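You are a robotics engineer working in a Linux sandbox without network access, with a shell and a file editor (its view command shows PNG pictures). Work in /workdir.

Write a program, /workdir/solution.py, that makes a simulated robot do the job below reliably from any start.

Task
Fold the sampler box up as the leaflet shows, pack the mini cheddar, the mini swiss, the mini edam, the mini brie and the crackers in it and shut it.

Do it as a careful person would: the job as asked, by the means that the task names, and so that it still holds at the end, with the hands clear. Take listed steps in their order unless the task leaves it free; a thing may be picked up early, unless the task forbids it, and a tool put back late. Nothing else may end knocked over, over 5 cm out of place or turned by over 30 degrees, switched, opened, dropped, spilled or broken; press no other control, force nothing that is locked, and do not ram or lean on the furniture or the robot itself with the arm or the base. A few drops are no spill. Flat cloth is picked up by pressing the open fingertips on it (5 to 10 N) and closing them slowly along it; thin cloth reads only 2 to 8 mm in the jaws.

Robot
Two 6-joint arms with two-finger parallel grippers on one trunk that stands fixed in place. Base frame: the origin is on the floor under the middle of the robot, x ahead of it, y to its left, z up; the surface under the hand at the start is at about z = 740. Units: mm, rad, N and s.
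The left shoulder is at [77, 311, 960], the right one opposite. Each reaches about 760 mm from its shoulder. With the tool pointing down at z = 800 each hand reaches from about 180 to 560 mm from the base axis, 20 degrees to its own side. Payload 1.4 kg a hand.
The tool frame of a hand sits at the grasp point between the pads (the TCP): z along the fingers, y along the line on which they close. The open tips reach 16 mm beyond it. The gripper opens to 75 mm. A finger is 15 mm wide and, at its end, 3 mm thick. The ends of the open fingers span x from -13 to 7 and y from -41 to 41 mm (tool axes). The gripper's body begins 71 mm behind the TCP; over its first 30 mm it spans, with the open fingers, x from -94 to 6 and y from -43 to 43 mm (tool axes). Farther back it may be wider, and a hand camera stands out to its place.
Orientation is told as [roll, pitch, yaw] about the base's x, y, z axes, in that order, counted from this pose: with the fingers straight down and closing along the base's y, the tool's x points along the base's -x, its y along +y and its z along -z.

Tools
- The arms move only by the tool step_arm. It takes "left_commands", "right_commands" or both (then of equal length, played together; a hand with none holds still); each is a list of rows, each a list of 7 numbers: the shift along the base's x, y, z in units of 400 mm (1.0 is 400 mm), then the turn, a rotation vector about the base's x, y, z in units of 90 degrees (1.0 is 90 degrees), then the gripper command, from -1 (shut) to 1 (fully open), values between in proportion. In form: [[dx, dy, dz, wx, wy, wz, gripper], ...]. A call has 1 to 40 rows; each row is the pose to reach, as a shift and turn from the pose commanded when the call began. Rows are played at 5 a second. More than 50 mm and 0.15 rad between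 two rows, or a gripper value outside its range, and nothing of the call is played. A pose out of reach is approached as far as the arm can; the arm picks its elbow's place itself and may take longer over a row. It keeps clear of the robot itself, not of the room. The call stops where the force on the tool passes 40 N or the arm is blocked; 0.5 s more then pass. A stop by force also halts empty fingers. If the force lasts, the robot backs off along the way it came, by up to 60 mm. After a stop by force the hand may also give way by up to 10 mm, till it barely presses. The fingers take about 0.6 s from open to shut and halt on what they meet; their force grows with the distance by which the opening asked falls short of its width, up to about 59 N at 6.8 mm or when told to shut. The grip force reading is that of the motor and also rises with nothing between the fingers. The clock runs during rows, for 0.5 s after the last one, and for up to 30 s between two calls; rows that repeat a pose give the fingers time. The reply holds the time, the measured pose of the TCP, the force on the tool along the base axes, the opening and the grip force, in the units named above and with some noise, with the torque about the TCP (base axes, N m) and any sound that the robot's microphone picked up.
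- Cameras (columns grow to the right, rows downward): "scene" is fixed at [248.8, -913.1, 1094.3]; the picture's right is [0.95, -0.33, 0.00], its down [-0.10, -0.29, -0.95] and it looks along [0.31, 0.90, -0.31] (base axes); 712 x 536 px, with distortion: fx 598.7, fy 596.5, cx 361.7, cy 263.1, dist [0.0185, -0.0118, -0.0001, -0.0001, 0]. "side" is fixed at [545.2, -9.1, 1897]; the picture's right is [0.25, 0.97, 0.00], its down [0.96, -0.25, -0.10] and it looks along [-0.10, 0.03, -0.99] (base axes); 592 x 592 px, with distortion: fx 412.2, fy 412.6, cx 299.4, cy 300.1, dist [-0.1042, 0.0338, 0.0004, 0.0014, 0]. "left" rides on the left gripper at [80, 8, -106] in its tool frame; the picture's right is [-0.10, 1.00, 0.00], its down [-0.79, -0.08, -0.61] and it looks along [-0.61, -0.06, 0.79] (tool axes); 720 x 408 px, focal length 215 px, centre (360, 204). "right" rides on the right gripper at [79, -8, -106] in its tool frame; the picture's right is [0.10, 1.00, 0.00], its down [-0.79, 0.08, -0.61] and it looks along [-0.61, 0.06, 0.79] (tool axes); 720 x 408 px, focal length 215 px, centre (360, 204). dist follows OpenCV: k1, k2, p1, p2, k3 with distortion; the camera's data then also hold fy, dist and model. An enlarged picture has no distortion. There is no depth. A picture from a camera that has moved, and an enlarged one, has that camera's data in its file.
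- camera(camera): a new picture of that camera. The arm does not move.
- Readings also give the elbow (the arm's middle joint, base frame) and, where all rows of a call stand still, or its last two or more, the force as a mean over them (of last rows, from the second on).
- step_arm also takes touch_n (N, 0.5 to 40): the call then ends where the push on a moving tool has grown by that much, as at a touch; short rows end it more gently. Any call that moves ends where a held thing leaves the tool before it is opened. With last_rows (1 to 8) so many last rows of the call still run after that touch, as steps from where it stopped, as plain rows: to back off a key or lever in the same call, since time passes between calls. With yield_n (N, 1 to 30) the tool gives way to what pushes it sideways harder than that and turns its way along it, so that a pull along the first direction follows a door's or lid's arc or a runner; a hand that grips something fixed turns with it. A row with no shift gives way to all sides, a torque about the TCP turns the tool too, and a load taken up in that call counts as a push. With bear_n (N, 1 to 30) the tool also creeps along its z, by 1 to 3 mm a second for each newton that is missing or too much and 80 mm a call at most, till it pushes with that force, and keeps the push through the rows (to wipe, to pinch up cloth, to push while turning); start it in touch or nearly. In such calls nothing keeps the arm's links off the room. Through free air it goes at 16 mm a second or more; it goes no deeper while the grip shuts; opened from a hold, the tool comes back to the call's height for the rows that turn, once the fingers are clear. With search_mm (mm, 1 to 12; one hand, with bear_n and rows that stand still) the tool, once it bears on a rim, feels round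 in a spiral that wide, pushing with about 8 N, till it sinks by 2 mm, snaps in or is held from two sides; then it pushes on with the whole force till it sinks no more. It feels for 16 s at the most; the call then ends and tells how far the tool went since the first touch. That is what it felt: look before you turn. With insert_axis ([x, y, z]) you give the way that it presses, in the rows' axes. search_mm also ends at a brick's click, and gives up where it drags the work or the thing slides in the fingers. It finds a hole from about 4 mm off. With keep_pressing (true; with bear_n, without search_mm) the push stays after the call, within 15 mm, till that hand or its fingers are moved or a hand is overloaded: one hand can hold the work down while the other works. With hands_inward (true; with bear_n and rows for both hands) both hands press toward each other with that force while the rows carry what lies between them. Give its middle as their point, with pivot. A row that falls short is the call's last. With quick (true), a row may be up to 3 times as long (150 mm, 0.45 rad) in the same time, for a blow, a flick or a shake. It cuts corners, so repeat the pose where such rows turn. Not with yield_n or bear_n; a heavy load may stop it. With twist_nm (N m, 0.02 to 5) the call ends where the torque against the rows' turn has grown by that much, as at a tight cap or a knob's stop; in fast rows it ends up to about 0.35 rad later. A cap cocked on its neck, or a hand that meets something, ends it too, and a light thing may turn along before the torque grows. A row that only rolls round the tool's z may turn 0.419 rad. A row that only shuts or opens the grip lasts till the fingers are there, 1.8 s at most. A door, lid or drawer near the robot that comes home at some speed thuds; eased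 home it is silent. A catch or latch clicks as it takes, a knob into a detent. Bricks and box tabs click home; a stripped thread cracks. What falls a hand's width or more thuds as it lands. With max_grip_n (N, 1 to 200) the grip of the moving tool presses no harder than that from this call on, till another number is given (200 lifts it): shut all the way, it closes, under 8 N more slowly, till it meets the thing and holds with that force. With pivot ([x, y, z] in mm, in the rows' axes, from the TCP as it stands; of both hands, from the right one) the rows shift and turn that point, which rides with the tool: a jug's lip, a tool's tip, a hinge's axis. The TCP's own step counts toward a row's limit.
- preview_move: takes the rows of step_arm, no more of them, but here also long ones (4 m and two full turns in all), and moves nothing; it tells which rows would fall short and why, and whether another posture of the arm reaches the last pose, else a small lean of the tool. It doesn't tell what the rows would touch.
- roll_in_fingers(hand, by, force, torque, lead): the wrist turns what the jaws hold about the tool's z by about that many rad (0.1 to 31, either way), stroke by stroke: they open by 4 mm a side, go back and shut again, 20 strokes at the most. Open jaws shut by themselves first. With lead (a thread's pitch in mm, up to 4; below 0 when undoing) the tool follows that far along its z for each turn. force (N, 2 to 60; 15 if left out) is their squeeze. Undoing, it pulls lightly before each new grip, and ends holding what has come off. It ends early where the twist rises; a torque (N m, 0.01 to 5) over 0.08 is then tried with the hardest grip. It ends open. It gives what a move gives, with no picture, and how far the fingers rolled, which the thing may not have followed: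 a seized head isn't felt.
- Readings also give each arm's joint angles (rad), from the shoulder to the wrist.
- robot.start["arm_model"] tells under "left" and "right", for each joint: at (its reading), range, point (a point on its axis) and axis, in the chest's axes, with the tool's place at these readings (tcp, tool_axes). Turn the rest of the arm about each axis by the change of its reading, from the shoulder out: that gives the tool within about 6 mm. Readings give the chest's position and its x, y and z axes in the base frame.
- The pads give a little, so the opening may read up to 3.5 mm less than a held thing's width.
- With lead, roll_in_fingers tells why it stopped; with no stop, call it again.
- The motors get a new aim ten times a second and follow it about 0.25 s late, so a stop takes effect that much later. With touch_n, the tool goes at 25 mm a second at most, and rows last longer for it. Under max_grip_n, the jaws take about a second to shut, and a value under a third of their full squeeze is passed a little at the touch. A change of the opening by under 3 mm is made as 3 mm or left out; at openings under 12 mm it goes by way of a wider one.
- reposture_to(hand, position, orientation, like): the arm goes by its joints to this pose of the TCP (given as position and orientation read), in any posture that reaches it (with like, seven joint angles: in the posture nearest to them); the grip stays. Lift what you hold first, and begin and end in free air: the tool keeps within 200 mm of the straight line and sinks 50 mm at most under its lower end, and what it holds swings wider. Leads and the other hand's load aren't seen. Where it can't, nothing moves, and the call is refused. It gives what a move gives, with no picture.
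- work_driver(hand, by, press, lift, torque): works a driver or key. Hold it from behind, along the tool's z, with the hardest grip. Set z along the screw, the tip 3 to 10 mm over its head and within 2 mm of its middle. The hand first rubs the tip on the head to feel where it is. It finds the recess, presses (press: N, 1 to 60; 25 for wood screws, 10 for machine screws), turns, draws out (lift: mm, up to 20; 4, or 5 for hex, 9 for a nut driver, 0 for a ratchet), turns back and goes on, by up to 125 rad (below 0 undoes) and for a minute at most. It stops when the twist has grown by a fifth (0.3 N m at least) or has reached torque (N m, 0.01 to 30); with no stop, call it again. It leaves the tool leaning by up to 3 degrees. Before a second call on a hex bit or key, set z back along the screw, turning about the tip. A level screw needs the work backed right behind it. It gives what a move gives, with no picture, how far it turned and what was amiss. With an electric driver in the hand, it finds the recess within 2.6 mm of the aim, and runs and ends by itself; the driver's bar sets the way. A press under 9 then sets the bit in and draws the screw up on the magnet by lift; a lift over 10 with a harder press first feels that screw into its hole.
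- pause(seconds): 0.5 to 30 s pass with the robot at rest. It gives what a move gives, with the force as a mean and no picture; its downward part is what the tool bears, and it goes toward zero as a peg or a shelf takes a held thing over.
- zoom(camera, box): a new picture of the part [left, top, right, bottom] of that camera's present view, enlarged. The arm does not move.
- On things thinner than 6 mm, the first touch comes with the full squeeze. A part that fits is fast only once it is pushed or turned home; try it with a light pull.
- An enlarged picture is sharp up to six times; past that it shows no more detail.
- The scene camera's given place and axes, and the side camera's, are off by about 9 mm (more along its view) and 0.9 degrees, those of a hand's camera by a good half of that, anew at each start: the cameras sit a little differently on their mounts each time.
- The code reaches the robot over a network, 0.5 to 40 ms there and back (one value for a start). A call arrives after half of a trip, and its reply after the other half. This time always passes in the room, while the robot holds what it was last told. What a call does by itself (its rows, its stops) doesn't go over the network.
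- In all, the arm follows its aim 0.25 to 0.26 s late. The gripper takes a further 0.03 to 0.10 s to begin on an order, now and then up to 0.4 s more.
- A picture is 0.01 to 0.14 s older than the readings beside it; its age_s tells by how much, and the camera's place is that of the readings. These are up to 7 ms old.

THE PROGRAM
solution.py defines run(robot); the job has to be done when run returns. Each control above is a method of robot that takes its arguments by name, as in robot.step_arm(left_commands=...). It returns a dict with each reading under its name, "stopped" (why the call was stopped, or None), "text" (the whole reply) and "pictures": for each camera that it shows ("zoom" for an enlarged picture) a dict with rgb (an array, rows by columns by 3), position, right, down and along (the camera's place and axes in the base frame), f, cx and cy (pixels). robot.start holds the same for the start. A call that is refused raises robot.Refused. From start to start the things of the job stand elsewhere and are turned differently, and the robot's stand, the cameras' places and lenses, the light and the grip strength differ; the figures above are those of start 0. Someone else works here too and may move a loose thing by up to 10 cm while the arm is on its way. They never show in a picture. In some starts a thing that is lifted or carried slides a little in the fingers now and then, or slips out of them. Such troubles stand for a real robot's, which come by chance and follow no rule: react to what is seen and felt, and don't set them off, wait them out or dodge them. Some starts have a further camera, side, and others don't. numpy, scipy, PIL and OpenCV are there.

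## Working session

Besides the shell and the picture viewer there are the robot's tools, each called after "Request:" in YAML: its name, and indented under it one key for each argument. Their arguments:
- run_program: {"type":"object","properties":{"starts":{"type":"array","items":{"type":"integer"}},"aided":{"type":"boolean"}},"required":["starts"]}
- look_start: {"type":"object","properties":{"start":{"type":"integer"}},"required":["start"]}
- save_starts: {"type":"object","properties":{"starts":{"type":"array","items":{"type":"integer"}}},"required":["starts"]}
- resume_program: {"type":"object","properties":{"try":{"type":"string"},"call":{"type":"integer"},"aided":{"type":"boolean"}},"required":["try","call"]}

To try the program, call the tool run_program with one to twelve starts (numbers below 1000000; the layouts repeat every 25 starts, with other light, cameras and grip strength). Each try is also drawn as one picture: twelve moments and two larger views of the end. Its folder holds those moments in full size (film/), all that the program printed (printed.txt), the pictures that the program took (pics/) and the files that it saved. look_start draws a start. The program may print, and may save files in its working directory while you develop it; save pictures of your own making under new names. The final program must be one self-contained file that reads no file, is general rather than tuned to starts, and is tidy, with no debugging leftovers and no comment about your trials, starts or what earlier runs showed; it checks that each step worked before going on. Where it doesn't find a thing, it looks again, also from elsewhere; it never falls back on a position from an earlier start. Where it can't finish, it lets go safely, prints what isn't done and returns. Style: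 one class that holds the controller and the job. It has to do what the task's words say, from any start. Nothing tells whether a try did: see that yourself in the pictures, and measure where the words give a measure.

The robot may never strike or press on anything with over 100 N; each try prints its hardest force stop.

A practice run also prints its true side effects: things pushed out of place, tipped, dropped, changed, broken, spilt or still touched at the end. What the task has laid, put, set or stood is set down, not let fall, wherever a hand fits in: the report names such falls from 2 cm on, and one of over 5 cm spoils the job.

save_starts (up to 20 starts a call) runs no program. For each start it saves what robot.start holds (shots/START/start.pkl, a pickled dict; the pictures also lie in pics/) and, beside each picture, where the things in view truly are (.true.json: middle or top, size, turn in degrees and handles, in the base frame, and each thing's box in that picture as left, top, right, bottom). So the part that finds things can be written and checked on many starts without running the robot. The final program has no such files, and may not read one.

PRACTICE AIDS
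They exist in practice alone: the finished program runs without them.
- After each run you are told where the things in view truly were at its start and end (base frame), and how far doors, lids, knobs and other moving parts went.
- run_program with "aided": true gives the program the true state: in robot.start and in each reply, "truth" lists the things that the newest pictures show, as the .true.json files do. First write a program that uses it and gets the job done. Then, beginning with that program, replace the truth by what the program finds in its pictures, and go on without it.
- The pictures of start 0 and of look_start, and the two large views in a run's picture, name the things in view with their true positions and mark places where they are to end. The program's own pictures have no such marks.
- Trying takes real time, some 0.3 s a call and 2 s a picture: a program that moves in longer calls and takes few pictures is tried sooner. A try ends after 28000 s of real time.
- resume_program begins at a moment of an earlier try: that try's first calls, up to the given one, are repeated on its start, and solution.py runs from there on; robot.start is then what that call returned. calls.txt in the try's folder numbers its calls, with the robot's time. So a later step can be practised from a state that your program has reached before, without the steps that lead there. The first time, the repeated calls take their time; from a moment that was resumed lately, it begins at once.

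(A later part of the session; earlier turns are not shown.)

```bash
cd /workdir; cat solution.py; wc -l src/*.py; cat dev/dry.py
```

```text
import sys; sys.path.insert(0,'/workdir/dev')
from lab import *
def run(robot):
    resume(robot).go()
   461 src/geometry.py
   498 src/job.py
   195 src/planner.py
   224 src/rig.py
   200 src/sight.py
   434 src/strokes.py
   496 src/vision.py
  2508 total
"""Dry run of the decision logic with ideal outcomes."""
from f3 import *
from lab import *
class Dry(Job):
    def observe(s): pass
    def attempt(s,label,plan,action,*a,most=5):
        s.out.append(f'{label.replace("the ","").replace("make way to","→")[:22]} {plan.margin:.1f}' if plan.margin<ENOUGH or 'aside' in label or label[:4] in('move','fetc') else ('→' if label[:4]=='make' else label[0]))
        s.tried.setdefault(label,[]).append(plan.strokes)
        if s.tries(label)>5: raise Stuck(label)
        if not plan.strokes: raise Setback(label)
        f=getattr(action,'func',action).__name__; a=(*getattr(action,'args',()),*a); A=s.angles
        if f=='lift': A[a[0]]=22
        if f=='raise_front': A.update(front=37,top=0,inner=17)
        if f=='crease_top': A.update(front=28,top=52,inner=11)
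        if f=='press_tabs': s.clicked=True
        if f in('fold','fold_ear'): A[a[0]]=rest_angle(a[1]) if f=='fold' else 88
        if f=='fold' and a[0]=='flap': A['flap']=57
        if f=='fold' and a[0] in SIDES: A.update({e:-35 for e in subtree(a[0])[1:]})
        if f=='roll': A.update({'front':90,'top':80,'inner':100,'side+':89,'side-':89}); s.latched=True
        if f=='prop': A.update(back=14)
        if f=='swing': A.update(back=31)
        if f=='shut': A.update(back=90,lid=90,flap=90)
        if f=='shift': s.place=a[0]; s.items.update({n:changed(s.items[n],place=placed_on(s.place,p)) for n,p in s.packed.items()})
        if f=='fetch': s.items[a[0]]=changed(s.items[a[0]],place=plan.strokes[0].pick['goal'])
        if f=='carry':
            s.note(a[0],plan.strokes[1].pick['place'])
            assert all(overlap(p,q)<30 for p,q in combinations(s.items.values(),2)),'stacked' 
    def retreat(s): pass
if __name__=='__main__':
  for k in map(int,sys.argv[1:]):
    c=world(k,Dry); c.out=[]; t=time.time()
    try: c.loop()
    except Stuck as e: c.out.append('STUCK '+str(e))
    print(k,'%.0fs'%(time.time()-t),len(c.out),' '.join(o if len(o)==1 else f'[{o}]' for o in c.out),flush=True)
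```

```bash
cd /workdir; cat src/job.py
```

```text
from sight import *

ENOUGH, SCANT = 0.85, 0.6
EARS_SPLAYED = -28.0


class Job(Sight):
    # ---- carrying strokes out

    def arrive(self, stroke, name=None):
        """Bring the hand over the work, and see that the work is still where it was."""
        self.working = stroke.hand
        self.travel(stroke.hand, stroke.q[0], stroke.keys[0].gap, 2)
        self.confirm(stroke.hand, stroke.keys[2].tip, name)

    def approach(self, stroke):
        """From over the work to the stroke's second key, just clear of it."""
        h, near = stroke.hand, stroke.keys[1]
        self.follow({h: [near]}, 1, 3)
        self.settle(h, near)
        if norm(self.miss(h, near)) > 14:
            raise Setback("the hand is held off its way")

    def begin(self, stroke, pin=None):
        self.arrive(pin or stroke)
        if pin:
            self.approach(pin)
            self.follow({pin.hand: pin.keys[2:3]})
            self.follow({pin.hand: pin.keys[3:]})
            self.arrive(stroke)
        self.approach(stroke)
        return stroke.hand, stroke.keys

    def finish(self, stroke, pin=None, **angles):
        self.angles.update(angles)
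        self.stand_by(stroke.hand)
        if pin:
            self.withdraw(pin.hand, 65 * UP)
            self.stand_by(pin.hand)

    def lift(self, name, stroke):
        h, keys = self.begin(stroke)
        self.follow({h: keys[2:3]})
        for attempt in range(4):
            nip = keys[16:29] if attempt else keys[3:16]
            self.follow({h: nip[:1]}, 1)
            self.follow({h: nip[1:2]}, 4, max_grip_n=15)
            self.follow({h: nip[2:-2]})
            held = self.gap(h) > FLAT_FOLDS[name.strip("+-")][0] - 10
            self.follow({h: nip[-2:]}, 1)
            if attempt and held:
                break
        self.follow({h: keys[-1:]})
        self.finish(stroke, **{name: rest_angle(LIFT_TOP)})

    def fold(self, name, top, stroke, pin):
        h, keys = self.begin(stroke, pin)
        self.follow({h: keys[2:7]})
        self.follow({h: keys[7:-7]}, every=2, patience=2, max_grip_n=15)
        self.follow({h: keys[-7:-4]}, every=2, most=10, patience=2)
        self.settle(h, keys[-5], 2.5, 2, False, 10)
        self.trim[h] = self.trim[h] / 3
        self.follow({h: keys[-4:]}, every=2)
        self.finish(stroke, pin, **{**dict.fromkeys(subtree(name), EARS_SPLAYED), name: rest_angle(top)})

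    def fold_ear(self, name, top, stroke, pin):
        h, keys = self.begin(stroke, pin)
        self.follow({h: keys[2:-4]}, every=2, patience=1, most=4)
        self.follow({h: keys[-4:-3]}, 3, max_grip_n=7)
        self.follow({h: keys[-3:]})
        self.finish(stroke, pin, **{name: rest_angle(top)})

    def raise_front(self, stroke, pin):
        h, keys = self.begin(stroke, pin)
        self.follow({h: keys[2:6]})
        self.follow({h: keys[6:]}, every=3)
        self.finish(stroke, pin, front=33, top=3, inner=27)

    def crease_top(self, stroke):
        h, keys = self.begin(stroke)
        self.follow({h: keys[2:3]}, 1, 3)
        self.settle(h, keys[2])
        self.follow({h: keys[3:4]}, 4, max_grip_n=45)
        self.follow({h: keys[4:-2]}, 0, 3, most=5)
        self.follow({h: keys[-2:-1]}, 2)
        self.follow({h: keys[-1:]})
        self.finish(stroke, front=30, top=rest_angle(CREASED), inner=12)

    def roll(self, stroke, pin):
        h, keys = self.begin(stroke, pin)
        self.follow({h: keys[2:-5]}, every=2, most=5, patience=1, max_grip_n=55)
        self.trim[h] = np.zeros(6)
        self.follow({h: keys[-5:-4]}, 3)
        self.follow({h: keys[-5:-4]}, 3, max_grip_n=15)
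        self.follow({h: keys[-4:-3]}, 2)
        self.follow({h: keys[-3:-2]}, 1)
        self.follow({h: keys[-2:]})
        self.finish(stroke, pin, front=90, top=78, inner=102)

    def seat_tabs(self, stroke):
        h, keys = self.begin(stroke)
        self.follow({h: keys[2:3]}, 1, 4)
        self.follow({h: keys[3:4]}, 5, max_grip_n=11)
        self.follow({h: keys[4:5]}, 3)
        self.follow({h: keys[5:6]}, 1)
        self.follow({h: keys[6:7]}, 2)
        self.follow({h: keys[7:]})
        self.finish(stroke)

    def press_tabs(self, stroke):
        h, keys = self.begin(stroke)
        for k in keys[2:-2]:
            self.follow({h: [k]}, 2)
            if norm(self.miss(h, k)) > 8:
                raise Setback("the fingers are off the wall's top")
            if self.clicked:
                break
        self.follow({h: keys[-2:]})
        self.finish(stroke)

    def prop(self, stroke, pin):
        h, keys = self.begin(stroke, pin)
        self.follow({h: keys[2:3]}, 1, 4)
        self.follow({h: keys[3:4]}, 4, max_grip_n=6)
        self.follow({h: keys[4:-2]}, every=4)
        self.follow({h: keys[-2:-1]}, 2)
        self.follow({h: keys[-1:]})
        self.finish(stroke, pin, back=15, lid=-3)

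    def swing(self, stroke, pin):
        h, keys = self.begin(stroke, pin)
        self.follow({h: keys[2:]}, every=4)
        self.finish(stroke, pin, back=32, lid=0)

    def brace(self, stroke, last=-2):
        self.approach(stroke)
        self.follow({stroke.hand: stroke.keys[2:last]}, 1, 3)

    def shut(self, closer, front_brace, tuck, back_brace):
        rear, h, bent = closer.hand, tuck.hand, "tilt" in closer.pick
        self.arrive(front_brace)
        self.brace(front_brace)
        self.arrive(closer)
        self.approach(closer)
        self.follow({rear: closer.keys[2:-2 if bent else None]}, 0, 4, patience=1)
        self.angles.update(back=90, lid=closer.keys[-1].angles["lid"])
        self.follow({h: front_brace.keys[-2:]})
        self.travel(h, tuck.q[0], tuck.keys[0].gap, 2)
        self.brace(tuck, 3)
        if not bent:
            self.withdraw(rear, -45 * closer.keys[-1].R[:, 2])
            self.travel(rear, back_brace.q[0], 0.0, 2)
            self.brace(back_brace)
        *_, braced, away, over = (closer if bent else back_brace).keys
        for attempt in range(3):
            keys = [raised(k, -1.5 * attempt, 3 * attempt * self.outward("back"), k.step) for k in tuck.keys]
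            for k in keys[3:9]:
                self.follow({h: [k], rear: [changed(braced, push=braced.push - k.push * [1, 1, 0, 0, 0, 0])]}, 1, 3, most=4)
            self.trim[h] = self.trim[h] / 3
            for k in keys[9:-2]:
                self.follow({h: [k], rear: [braced]}, 1)
            if self.miss(h, tuck.keys[-3])[2] < 4:
                break
        self.follow({h: tuck.keys[-2:]})
        self.follow({rear: [away, over]})
        self.angles.update(lid=90, flap=90)
        self.stand_by()

    def shift(self, goal, stroke):
        h, keys = self.begin(stroke)
        self.follow({h: keys[2:3]}, 1, 4)
        self.follow({h: keys[3:4]}, 4, max_grip_n=25)
        self.follow({h: keys[4:-2]}, 0, 3)
        self.settle(h, keys[-3], 1.5, 2)
        self.place = goal
        self.follow({h: keys[-2:-1]}, 2)
        self.follow({h: keys[-1:]})
        self.finish(stroke)

    def fetch(self, name, stroke):
        self.arrive(stroke, name)
        self.approach(stroke)
        self.follow({stroke.hand: stroke.keys[2:]})
        self.items[name] = changed(self.items[name], place=stroke.pick["goal"])
        self.finish(stroke)

    def grasp(self, h, item, down):
        """The jaws close slowly to little less than the item's width, since a limit on their force alone is passed at the touch."""
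        for opening in item.width - item.give - 0.3 * np.arange(4):
            for _ in range(2):
                self.follow({h: [changed(down, opening=opening)]}, 2, max_grip_n=2)
            if self.squeeze(h) > 2:
                p, R = self.pose(h)
                return SimpleNamespace(name=item.name, corners=(item_corners(item, item.place) - p) @ R, opening=opening)
            self.follow({h: [down]}, 4)
        raise Setback(f"the {item.name} was missed")

    def carry(self, name, pick, put):
        h, (over, near, down) = pick.hand, pick.keys
        self.arrive(pick, name)
        self.approach(pick)
        self.follow({h: [down]}, 1, 4)
        self.carrying = self.grasp(h, self.items[name], down)
        try:
            self.follow({h: [changed(over if self.is_inside(self.items[name].place) else near, opening=self.carrying.opening)]})
            self.set_down(name, put)
        except Setback:
            if self.has_lost_load():
                self.carrying = None
                self.withdraw(h, 20 * UP, gap=down.gap)
            elif self.carrying:
                self.set_down(name, pick, check=False)
            raise
        finally:
            self.carrying = None
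        self.finish(put)

    def set_down(self, name, stroke, check=True):
        h, (over, near, down) = stroke.hand, (changed(k, opening=self.carrying.opening) for k in stroke.keys)
        inside = self.is_inside(stroke.pick["place"])
        self.travel(h, stroke.q[0 if inside else 1], near.opening, 2)
        if self.has_lost_load():
            raise Setback(f"the {name} has slipped")
        if inside and check:
            self.confirm(h, down.tip)
        self.follow({h: [near]}, 1, 3)
        self.settle(h, near)
        self.follow({h: [down]}, 1, 4)
        self.carrying, opening = None, self.gap(h) + 9
        self.note(name, stroke.pick["place"])
        self.follow({h: [changed(down, opening=opening)]}, 3)
        self.follow({h: [changed(k, opening=opening) for k in (near, over)]})

    def retreat(self):
        """Let go, back out along the fingers and stand by."""
        for h in (self.working, OTHER[self.working]) * 2:
            p, R = self.pose(h)
            with suppress(Setback):
                if p[2] < TABLE + 150:
                    gripping = self.squeeze(h) > 1 and self.gap(h) > 1
                    self.withdraw(h, -35 * R[:, 2], 35 * UP, gap=min(self.gap(h) + 20 * gripping, 75))
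            with suppress(Setback):
                self.stand_by(h)
        for h in HANDS:
            if not self.is_parked(h, 0.3):
                with suppress(Setback):
                    self.escape(h)

    # ---- deciding what to do

    def attempt(self, label, plan, action, *arguments, most=10):
        """Carry a plan out, unless it has none or has failed too often."""
        if self.tries(label) >= most:
            raise Stuck(label)
        self.tried.setdefault(label, []).append(plan.strokes)
        if not plan.strokes:
            raise Setback(f"no way to {label}")
        action(*arguments, *plan.strokes)

    def tries(self, label):
        return len(self.tried.get(label, ()))

    def afresh(self, label):
        """The present knowledge, to plan other strokes with than those that were tried for a step."""
        return self.supposing(shunned=[stroke for strokes in self.tried.get(label, ()) for stroke in strokes])

    def panel_step(self, name, top, home):
        if self.angles[name] > 14:
            return step("fold the " + name, home, lambda job: job.plan_fold(name, top), partial(self.fold, name, top))

        def plan(job):
            lift, then = job.plan_lift(name), job.supposing(angles={**job.angles, name: 22}).plan_fold(name, top)
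            return changed(min(lift, then, key=lambda p: p.score), strokes=lift.strokes)

        return step("lift the " + name, home, plan, partial(self.lift, name))

    def folding_steps(self):
        """The steps that the leaflet allows next; none once the box is folded up."""
        a = self.angles

        def x_for(side):
            return 432 if self.outward(side)[0] < 0 else 400

        sides = [side for side in SIDES if a[side] < 77 and all(a[ear] < 30 for ear in subtree(side)[1:])]
        if sides:
            return [self.panel_step(side, 152, (x_for(side), 30)) for side in sides]
        ears = [ear for ear in EARS if a[ear] < (72 if "front" in ear else 80) and a["back"] < 8]
        if ears:
            return [step("fold the " + ear, (x_for(PANELS[ear].parent), 20), lambda job, ear=ear: job.plan_ear(ear, 175),
                         partial(self.fold_ear, ear, 175)) for ear in ears]
        if not self.latched:
            if sum(a[name] for name in ROLLED) < 14:
                return [step("lift the inner wall", (432, 110), lambda job: job.plan_lift("inner"), partial(self.lift, "inner"))]
            if a["front"] < 18 and a["top"] < 25:
                return [step("raise the front wall", (425, 110), lambda job: job.plan_front(job.raise_options), self.raise_front)]
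            if a["top"] < 35:
                return [step("crease the wall's top", (425, 110), lambda job: job.plan_alone(job.crease_options), self.crease_top)]
            return [step("roll the front wall", (425, 110), lambda job: job.plan_front(job.roll_options), self.roll)]
        if not self.clicked and self.tries("press the tabs home") > self.tries("seat the tabs") < 3:
            return [step("seat the tabs", (425, 110), lambda job: job.plan_alone(job.seat_options), self.seat_tabs)]
        if not self.clicked and self.tries("press the tabs home") < 4:
            return [step("press the tabs home", (425, 110), lambda job: job.plan_alone(job.press_options), self.press_tabs)]
        if a["back"] < 8:
            wings = [wing for wing in WINGS if a[wing] < 84]
            if wings:
                return [self.panel_step(wing, 172, (425, 110)) for wing in wings]
            if a["flap"] < 48:
                return [self.panel_step("flap", 106, (425, 110))]
            return [step("raise the lid", (425, 110), lambda job: job.plan_prop(), self.prop)]
        if a["back"] < 24:
            return [step("fold the back wall", (425, 110), lambda job: job.plan_swing(), self.swing)]
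        return []

    def home_place(self, home, dx=0.0, dy=0.0, dyaw=0.0):
        """The box square to the robot, with its lid to the side where it is now."""
        side = np.sign(self.outward("front")[1])
        return np.array([home[0] + dx, side * (home[1] + dy), self.place[2] + wrapped(np.pi * (side > 0) + rad(dyaw) - self.place[2])])

    def room_at(self, place, points):
        """Free room between points and the box at a place."""
        return np.min([block_room(panel_block(name, frame), points) for name, frame in panel_frames(place, self.angles).items()], 0)

    def fit_places(self, home):
        """Places near home where the box lies on the table and clear of the leaflet, the nearest first."""
        offsets = sorted(product((0, 14, -14, 28, -28, -42), (0, 40, -40), (0, 10, -10)), key=lambda d: norm(np.divide(d, (14, 35, 5))))
        for place in (self.home_place(home, *offset) for offset in offsets):
            corners = self.supposing(place=place).box_corners(12)
            if place[0] > self.table[0][0] + 85 and all(block_room(block, corners).min() > 0 for block in self.furniture):
                yield place

    def is_near(self, place):
        return (np.abs(place - self.place) < (16, 40, rad(7))).all()

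    def advance(self, steps):
        """Do one of the steps, or first make room for it or bring the box to where it can be done."""
        steps = [changed(s, plan=lambda job, s=s: s.plan(job.afresh(s.label))) for s in steps]
        plan, chosen = max(((s.plan(self), s) for s in steps), key=lambda pair: pair[0].score)
        if plan.margin < ENOUGH or not self.is_near(self.home_place(chosen.home)):
            bare = self.supposing(items={})
            free, chosen = max(((s.plan(bare), s) for s in steps), key=lambda pair: pair[0].score)
            if self.standing_walls() and self.tries("make way to " + chosen.label) < 3:
                best, goal = plan_of(), None
                for place in islice(self.fit_places(chosen.home), 20):
                    there = min(chosen.plan(bare.supposing(place=place)), bare.plan_shift(np.linspace(self.place, place, 4)),
                                key=lambda p: p.score)
                    if there.score > best.score:
                        best, goal = there, place
                    if there.margin >= ENOUGH and there.score > 1.5:
                        break
                if best.score > free.score + 0.8 or goal is not None and not self.is_near(goal):
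                    return self.bring_box(goal, "make way to " + chosen.label)
            plan = chosen.plan(self)
            if self.unpacked() and plan.margin < min(ENOUGH, free.margin - 0.15):
                tips = np.array([k.tip for stroke in free.strokes for k in stroke.keys])
                return self.set_aside(min(self.unpacked(), key=lambda name: norm(tips - frame_at(self.items[name].place)[1]).min()))
        self.attempt(chosen.label, plan, chosen.action)

    def bring_box(self, goal, label):
        places = np.linspace(self.place, goal, 4)
        for name in self.unpacked():
            centre = frame_at(self.items[name].place)[1][None] + UP * ITEM_HEIGHT / 2
            if not self.is_inside(self.items[name].place) and min(self.room_at(place, centre)[0] for place in places[1:]) < 42:
                return self.set_aside(name)
        self.attempt(label, self.afresh(label).plan_shift(places), self.shift, goal)

    def unpacked(self):
        return [name for name in ITEMS if name in self.items and name not in self.packed]

    def room_for(self, name, points):
        """Free room round points of the table for an item; none near the table's edges."""
        points = points + UP * ITEM_HEIGHT / 2
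        inside = (points[..., :2] > self.table[0] + 50).all(-1) & (points[..., :2] < self.table[1] - 50).all(-1)
        return inside * np.min([self.room_at(self.place, points), *(block_room(block, points) for block in self.obstacles(name))], 0)

    def spare_places(self, name):
        """Clear places within reach; crosswise to the arm is best, as an item can then be taken either way round."""
        places = {}
        for h in HANDS:
            foot = self.arms[h].points[0]
            rings = [(radius, rad(bearing) * np.sign(foot[1])) for radius in (300, 370, 440, 500, 560) for bearing in range(-38, 75, 7)]
            points = np.array([foot * LEVEL + TABLE * UP + radius * turn(UP * heading)[:, 0] for radius, heading in rings])
            for point, (_, heading), room in zip(points, rings, self.room_for(name, points)):
                cost = 0.002 * norm(point[:2] - self.items[name].place[:2]) + 0.08 * max(65 - room, 0)
                for yaw in (0, 60, 90, 120, 180, -60, -90, -120) if room > 45 else ():
                    places[point[0], point[1], heading + rad(yaw)] = cost + 0.008 * abs(abs(yaw) - 90)
        return places

    def set_aside(self, name):
        """Put an item beyond the ends of the blank, or as nearly so as there is room."""
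        side = np.sign(self.outward("front")[1])

        def short(place):
            return max(min(side * place[1] + 430, 400 - side * place[1]), 0)

        least = np.clip(short(self.items[name].place) - 20, 0, 60)
        self.relocate(name, {place: cost + 0.05 * short(place) for place, cost in self.spare_places(name).items() if short(place) <= least})

    def relocate(self, name, places):
        plan = self.afresh("move the " + name).plan_move(name, places)
        if plan.margin > SCANT:
            return self.attempt("move the " + name, plan, self.carry, name)
        self.attempt("fetch the " + name, self.afresh("fetch the " + name).plan_fetch(name), self.fetch, name)

    def plan_fetch(self, name):
        """The best slide toward an arm, along a clear way, to where the item can be grasped."""
        start, strokes = frame_at(self.items[name].place)[1], []
        for h in HANDS:
            foot, goals = self.arms[h].points[0], {}
            for way, bearing in product((50, 90, 130, 180, 230), range(-75, 76, 15)):
                path = start + np.linspace(0.3, 1, 6)[:, None] * way * (turn(UP * rad(bearing)) @ unit((foot - start) * LEVEL))
                if self.room_for(name, path).min() > 40:
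                    reach = norm((foot - path[-1]) * LEVEL)
                    goals[(*path[-1, :2], self.items[name].place[2])] = 0.012 * max(reach - 500, 0) + 0.003 * way + 0.008 * abs(bearing)
            good = self.graspable(h, name, goals)
            strokes += self.fetch_options(h, name, {goal: cost + 2 * (goal not in good) for goal, cost in goals.items()})
        return best_alone(strokes)

    def fits_in(self, name, place):
        """Whether an item at a place in the box is clear of the others, and of the walls where the lid's wings and flap come down."""
        item = changed(self.items[name], place=place)
        spots = seen_from(self.place, item_corners(item, place))[:, :2]
        return (np.abs(spots - [0, 1.5]) < (84, 81)).all() and all(overlap(item, other) < 30 for other in self.items.values() if other.name != name)

    def slots(self, name):
        """Free places for an item in the box: best the cheddar's in the middle, with the wedges pointing to it, else any."""
        near = -np.sign(cos(np.degrees(self.place[2])))
        best = {"cheddar": [(-11 * near, 0, 0)], "crackers": [(41 * near, y, 0) for y in (48, -48)]}.get(
            name, [(41 * sx, y, 90 - 90 * sx) for sx in (1, -1) for y in (48, -48)])
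        for spots in (best, product(*[(-55, -41, -20, 0, 20, 41, 55)] * 2, (0, 90, 180, 270))):
            places = {tuple(placed_on(self.place, vec(x, y + 1.5, rad(yaw + extra)))) for x, y, yaw in spots for extra in self.items[name].turns}
            free = {place: 0.0 for place in places if self.fits_in(name, place)}
            if any(self.grips_for(h, name, free) for h in HANDS):
                break
        return free

    def grips_for(self, h, name, places):
        return {tuple(o.pick["grip"]): 0 for o in self.grasp_options(h, name, places) if o.margin > SCANT}

    def straighten(self, name):
        """An item that has fallen into the box where no hand can take it is slid clear of the walls and of the others."""
        place, label = self.items[name].place, "slide the " + name
        goals = {tuple(place + way * turn(UP * rad(bearing))[:, 0]): 0.02 * way for way in (10, 20, 32) for bearing in range(0, 360, 30)}
        goals = {goal: cost for goal, cost in goals.items() if self.fits_in(name, goal)}
        good = set().union(*(self.graspable(h, name, goals) for h in HANDS))
        goals, job = {goal: cost + 2 * (goal not in good) for goal, cost in goals.items()}, self.afresh(label)
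        plan = job.plan_alone(lambda h: job.fetch_options(h, name, goals))
        if self.tries(label) >= 3 or not plan.strokes:
            return self.note(name, place)
        self.attempt(label, plan, self.fetch, name)

    def pack(self, name):
        """Lay an item in the box, or first to where a hand can take it the way that a free slot needs."""
        goal, label = next(self.fit_places((400, 20)), self.place), "pack the " + name
        if not self.is_near(goal) and self.tries("make way to pack") < 3:
            return self.bring_box(goal, "make way to pack")
        slots, inside = self.slots(name), self.is_inside(self.items[name].place)
        plan = self.afresh(label).plan_move(name, slots)
        if inside and (plan.margin < ENOUGH or self.tries(label) >= 6):
            return self.straighten(name)
        if plan.margin > SCANT:
            return self.attempt(label, plan, self.carry, name, most=12)
        places = self.spare_places(name)
        self.relocate(name, {place: places[place] for h in HANDS for place in self.graspable(h, name, places, self.grips_for(h, name, slots))})

    def work(self):
        """Do the next thing that the job needs; False once there is none."""
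        self.observe()
        if self.is_shut():
            return False
        steps = self.folding_steps()
        if steps:
            self.advance(steps)
        elif self.unpacked():
            self.pack(max(self.unpacked(), key=lambda name: self.is_inside(self.items[name].place)))
        elif len(self.items) < len(ITEMS) and self.tries("find the goods") < 2:
            self.attempt("find the goods", plan_of(), None)
        else:
            self.advance([step("shut the lid", (405, 20), lambda job: job.plan_shut(), self.shut)])
        return True

    def run(self):
        try:
            self.survey()
            self.loop()
        except (Setback, Stuck) as reason:
            print("Not done:", reason)
        missing = [name for name in ITEMS if name not in self.packed]
        if missing:
            print("Not seen in the box:", ", ".join(missing))

    def loop(self):
        for _ in range(150):
            try:
                if not self.work():
                    return
            except Setback:
                self.retreat()
        raise Stuck("too many setbacks")
```

```bash
cd /workdir; cat dev/lab.py; cat dev/build.py
```

```text
import os,sys
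os.environ.setdefault('OMP_NUM_THREADS','1'); os.environ.setdefault('OPENBLAS_NUM_THREADS','1')
sys.path.insert(0,os.environ.get('SRC','/workdir/src'))
from job import *
import pickle,time,glob,traceback
cv2.setNumThreads(1)
np.set_printoptions(precision=1,suppress=True,linewidth=220)
TRUE={'front wall':'front','wall top':'top','inner wall':'inner','back wall':'back','lid':'lid','lid flap':'flap',
 'right side':'side+','left side':'side-','right front ear':'front ear+','left front ear':'front ear-','right back ear':'back ear+','left back ear':'back ear-','right lid wing':'wing+','left lid wing':'wing-'}
SH={n:n.replace('front ear','fe').replace('back ear','be').replace('side','s').replace('wing','w') for n in CREASES}
def fa(a): return ' '.join(f'{SH[n]}={v:.0f}' for n,v in a.items() if abs(v)>2.5)
def fp(p): return f'({p[0]:.0f},{p[1]:.0f},{np.degrees(p[2])%360:.0f})'
def fs(o): return f"{o.hand[0]}{o.margin:.1f} "+','.join(f"{k[:3]}={np.round(v).astype(int)}".replace(' ','_') for k,v in o.pick.items())
def brief(t): return re.sub(r'stopped in |the |hand is |force on the tool passed its limit at | hand|arm was |[;(] ?(the readings|the comm|hand on).*','',t)[:60]
def slim(items): return {n:(i.place,int(i.height>23),i.score) for n,i in items.items()}
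def fat(items): return {n:changed(SHAPES[n][v[1]],place=v[0],score=v[2]) if isinstance(v,tuple) else changed(SHAPES[n][0],place=v,score=1.) for n,v in items.items()}
class Lab(Job):
    aided=True; stop_after=None; rich=True
    def __init__(s,robot,state=None):
        s.clicked=s.latched=False; s.packed={}; s.seen=None; s.told={}; s.truth={}; s.calls=0; s.shots=[]; s.notes=[]; s.cpu=0
        if state:
            s.__dict__.update(pickle.load(open(state,'rb'))); s.robot=robot
            s.items={n:p if hasattr(p,'place') else changed(SHAPES[n][0],place=p,score=1.) for n,p in s.items.items()}
            if not hasattr(s,'close_views'): s.close_views=[]
            if 'left_position' in robot.start: s.reply=robot.start
        else: super().__init__(robot)
    def log(s,*a):
        with open('log.txt','a') as f: print(*a,file=f)
    def call(s,name,**a):
        try: r=super().call(name,**a)
        finally: s.calls+=1
        for t in r.get('truth') or []: s.truth[t['name'].replace('sampler box ','')]=t
        for l in r['text'].split('\n'):
            if 'heard' in l: s.notes.append(f'[{s.calls} {l[:40]}]')
        if r.get('stopped'): s.notes.append(f"[{s.calls} STOP {brief(r['stopped'])}]")
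        if name=='preview_move' and 'short' in r['text']: s.notes.append(f"[{s.calls} {r['text'][:170]}]")
        if name=='step_arm':
            with open('moves.pkl','ab') as f: pickle.dump(dict(n=s.calls,t=r['time_s'],place=s.place,**{h:dict(cmd=s.command[h].copy(),q=s.read_joints(h),F=np.array(r[h+'_contact_force']),T=np.array(r[h+'_torque']),pose=s.pose(h),grip=r[h+'_finger_force'],gap=s.gap(h),push=s.pushes[h].copy(),trim=s.trim[h].copy()) for h in HANDS}),f)
        return r
    def look(s,name,points=None,margin=12):
        pic,pose=super().look(name,points,margin)
        s.shots.append(dict(n=s.calls,cam=name,zoom=points is not None,pose=pose,gains=s.gains.get(name,1.),meta={k:v for k,v in pic.items() if k!='rgb'})); return pic,pose
    def save(s):
        pickle.dump({k:v for k,v in s.__dict__.items() if k not in('robot','close_views','stop_after','rich','aided','around','watch','names','cams','chunk','span')},open(f'state{s.calls}.pkl','wb'))
    def mine(s,t):
        R,d,a=s.bias; return np.r_[R@np.array(t['centre'][:2])+d,rad(t['yaw'])+a]
    def true_state(s):
        T=s.truth; box=s.mine(T['sampler box']) if 'sampler box' in T else None
        return box,{TRUE[n]:t['now'] for n,t in T.items() if n in TRUE and 'now' in t},{n.split()[-1]:s.mine(t) for n,t in T.items() if n.split()[-1] in ITEMS and 'goal' not in n}
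    def record(s,kind,**more):
        with open('obs.pkl','ab') as f: pickle.dump(dict(kind=kind,shots=s.shots,place=s.place,angles=dict(s.angles),items=slim(s.items),packed=dict(s.packed),truth=s.true_state() if s.truth else None,raw=s.truth,
            balls=[arm_balls(s.arms[h],s.joints(h)) for h in HANDS],hands=[hand_balls(*s.pose(h),s.gap(h)) for h in HANDS],table=s.table,furniture=s.furniture,**more),f)
    def survey(s):
        super().survey(); s.log('survey t=%.0f'%s.reply['time_s'],fp(s.place),'errors',len(s.errors),s.errors.max().round(1),'table',s.table[0,0])
        if s.truth:
            T=s.truth['sampler box']; a=wrapped(s.place[2]-rad(T['yaw'])); R=turn(UP*a)[:2,:2]; s.bias=(R,s.place[:2]-R@np.array(T['centre'][:2]),a)
    def find_box(s):
        s.shots=[]; s.truth={}; guess=(s.place,dict(s.angles)); super().find_box()
        s.record('observe',guess=guess); moved=s.place-guess[0]; moved[2]=np.degrees(wrapped(moved[2]))
        news={n:v for n,v in s.angles.items() if abs(v-s.told.get(n,0))>4}; s.told.update(news); wrong=[]
        if s.truth:
            box,a,_=s.true_state(); mine={**s.angles,'inner':s.angles['inner']+s.angles['top']}
            if 'inner' in a: a['inner']=a['inner']+a['top'] if 'top' in a else mine['inner']
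            wrong=[f'TRUE {SH[n]}={v:.0f}' for n,v in a.items() if n!='top' and abs(v-mine[n])>6]
            if box is not None and norm(box[:2]-s.place[:2])>3: wrong.append('TRUE '+fp(box))
        s.log('   ->',*([fp(s.place),'off',moved] if np.abs(moved).max()>2.5 else []),*[f'{SH[n]}={v:.0f}' for n,v in news.items()],*wrong,*s.notes); s.notes=[]
    def find_goods(s):
        s.shots=[]; s.truth={}; old=dict(s.items); super().find_goods(); out=[]
        s.record('goods',old=slim(old))
        if len(s.shots)>4: out.append(f'{len(s.shots)} views')
        out+=[f'{n} lost' for n in ITEMS if n not in s.items]+[f'{n} off {norm((p.place-old[n].place)[:2]):.0f}' for n,p in s.items.items() if n in old and norm((p.place-old[n].place)[:2])>7]+[f'{n} on edge' for n,p in s.items.items() if p.height>23]
        if s.truth:
            for n,p in s.true_state()[2].items():
                k=len(ITEMS[n].turns); e=(s.items[n].place if n in s.items else p)-p; e[2]=np.degrees(wrapped(k*e[2])/k)
                if norm(e[:2])>6 or abs(e[2])>9: out.append(f'WRONG {n} {e}')
            out+=[f"{n} tilt {t['tilt']}" for n,t in s.truth.items() if t.get('tilt',0)>2.5 and n not in TRUE]
        if out: s.log('     goods:',*out)
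    def confirm(s,h,tip,item=None):
        s.shots=[]; s.truth={}; p0,R0=s.pose(h); q=s.joints(h)
        try: super().confirm(h,tip,item)
        finally:
            p,R=s.pose(h); d=p+R@R0.T@(tip-p0)-tip; s.record('confirm',item=item,h=h,tip=tip,q=q,stand=s.stands[h],d=d,spin=turn_of(R@R0.T))
            if norm(d)>3.5: s.notes.append(f'[fix {h[0]} {d.round()}]'.replace('.',''))
    def follow(s,strokes,*a,**k):
        super().follow(strokes,*a,**k); h=next(iter(strokes))
        if sys._getframe(1).f_code.co_name=='grasp': s.notes.append(f"{s.opening[h]:.1f}/{s.gap(h):.1f}/{s.reply[h+'_finger_force']:.1f}")
        if sys._getframe(1).f_code.co_name=='lift' and len(strokes[h])>5: s.notes.append(f'nip:{s.gap(h):.0f}')
    def approach(s,stroke):
        try: super().approach(stroke)
        finally:
            m=norm(s.miss(stroke.hand,stroke.keys[1]))
            if m>3: s.notes.append(f'[settle {m:.0f}]')
    def way_to(s,h,goal,gap):
        w=super().way_to(h,goal,gap)
        if s.tightest<-6: s.notes.append(f'[{s.calls} tight {h[0]} {s.tightest:.0f}]')
        return w
    def attempt(s,label,plan,action,*a,**k):
        s.log(f'@{s.mark} t={s.reply["time_s"]:.0f} {label} {plan.score:.1f}',' | '.join(fs(o) for o in plan.strokes))
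        super().attempt(label,plan,action,*a,**k)
    def retreat(s):
        s.log('   SETBACK',s.calls,brief(str(sys.exc_info()[1])),'/'.join(f.name for f in traceback.extract_tb(sys.exc_info()[2]) if f.name not in('loop','work','advance','attempt')),*s.notes); s.notes=[]
        p,R=s.pose(s.working); pts=p+110*np.vstack([np.eye(3),-np.eye(3)])*[1,1,.6]
        if not isinstance(sys.exc_info()[1],Moved) and p[2]<TABLE+200: cv2.imwrite(f'sb{s.calls}.jpg',np.vstack([np.hstack([cv2.resize(s.look(n,None if n in HANDS else pts)[0]['rgb'],(600,400)) for n in row]) for row in (s.fixed,HANDS)]).clip(0,255).astype(np.uint8)[...,::-1])
        super().retreat()
    def work(s):
        s.mark=s.calls; s.save()
        if s.stop_after and s.stop_after(s): return False
        return super().work()
    def go(s):
        try:
            if s.place is None: s.survey()
            s.loop()
        except Exception as e: s.log('END',traceback.format_exc()[-700:] if not isinstance(e,(Stuck,Setback)) else repr(e))
        s.log('end t=%.0f calls=%d cpu=%.0f mb=%.0f'%(s.reply['time_s'],s.calls,time.process_time(),__import__('resource').getrusage(0).ru_maxrss/1e3))
def resume(robot,cls=Lab):
    st=robot.start; S=os.getcwd().split('_')[-1]
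    if 'arm_model' in st and st.get('time_s',1)<.01: return cls(robot)
    for f in sorted(glob.glob(f'/workdir/runs/*_{S}/state*.pkl'),key=os.path.getmtime)[::-1]:
        d=pickle.load(open(f,'rb')); r=d['reply']
        if 'mounts' in d and 'fixed' in d and isinstance(d['fixed'],list) and -.1<st['time_s']-r['time_s']<1.5 and ('left_position' not in st or np.abs(np.r_[r['left_position'],r['right_position']]-np.r_[st['left_position'],st['right_position']]).max()<1.5):
            return cls(robot,f)
    raise SystemExit('no state')
def offline(path,cls=Lab):
    class R: pass
    r=R(); r.start={}; return cls(r,path)
def records(path):
    out=[]
    with open(path,'rb') as f:
        while True:
            try: out.append(pickle.load(f))
            except EOFError: return out
class Watch(Lab):
    """Pictures and truth after each follow() of the named methods."""
    watch=(); chunk=2; cams=('scene',); around=None; names=None
    def peek(s,tag,k=None,h=None):
        s.truth={}
        c=s.around(s) if s.around else s.spot('base',0,0); pts=c+s.span*np.vstack([np.eye(3),-np.eye(3)])*[1,1,.5]
        for name in s.cams: pic,_=s.look(name,pts); cv2.imwrite(f'w{s.calls:04d}_{name}.png',pic['rgb'][...,::-1])
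        s.look('side',pts)
        box,a,_=s.true_state(); A=frame_at(s.place)[0]; m=s.miss(h,k)@A if k else ''
        d='' if box is None else np.r_[((box-s.place)*LEVEL)@A[:,:2],np.degrees(wrapped(box[2]-s.place[2]))]
        s.log('    ',s.calls,tag,fa({n:v for n,v in a.items() if s.names is None or n in s.names}),'box',d,'miss',m,'F',np.array(s.reply[h+'_contact_force'])@A,'gap %.1f/%.0f'%(s.gap(h),s.reply[h+'_finger_force']),*s.notes); s.notes=[]
    span=130
    def follow(s,strokes,hold=0,*a,**o):
        names=[f.name for f in traceback.extract_stack()]
        if names[-2] not in s.watch: return super().follow(strokes,hold,*a,**o)
        n=max(map(len,strokes.values()))
        for i in range(0,n,s.chunk):
            part={h:k[i:i+s.chunk] or k[-1:] for h,k in strokes.items()}; h=next(iter(part))
            try: super().follow(part,hold*(i+s.chunk>=n),*a,**o)
            finally: s.peek('want '+fa({n:float(np.squeeze(v)) for n,v in part[h][-1].angles.items()})+' |',part[h][-1],h)
"""Merge src/ into one file: python dev/build.py [target]"""
import re,sys
HEAD='''"""Fold the sampler box, pack the goods in it and shut it.

The program looks before each step: it fits a model of the creased card to the pictures, picks the next step that the
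leaflet allows, plans it as strokes of the fingertips, plays them, and looks again to see what came of it.
Lengths are in mm, forces in N, crease angles in degrees and all other angles in rad unless named otherwise.
"""
'''
top,body=[],[]
for name in 'geometry vision rig planner strokes sight job'.split():
    s=open(f'/workdir/src/{name}.py').read()
    s=re.sub(r'^from \w+ import \*\n','',s,flags=re.M)
    parts=re.split(r'^class (?:Rig|Planner|Strokes|Sight|Job)\b.*:\n',s,flags=re.M)
    if parts[0].strip():
        if name=='strokes': top.append('# ------------------------------------------------------------------ the folds\n\n'+parts[0].strip('\n'))
        elif name=='job': top[-1]+='\n'+parts[0].strip('\n')
        else: top.append(parts[0].strip('\n'))
    body+=[p.strip('\n') for p in parts[1:]]
s=HEAD+'\n\n\n'.join(top)+'\n\n\nclass SamplerBoxJob:\n    """The controller of both arms, and the job."""\n\n'+'\n\n'.join(body)+'\n\n\ndef run(robot):\n    SamplerBoxJob(robot).run()\n'
s=re.sub(r'^ *self\.tightest = .*\n','',s,flags=re.M).replace('self.errors = errors','errors')
compile(s,'solution','exec')
open(sys.argv[1] if len(sys.argv)>1 else '/workdir/solution.py','w').write(s); print(s.count('\n'),'lines')
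```

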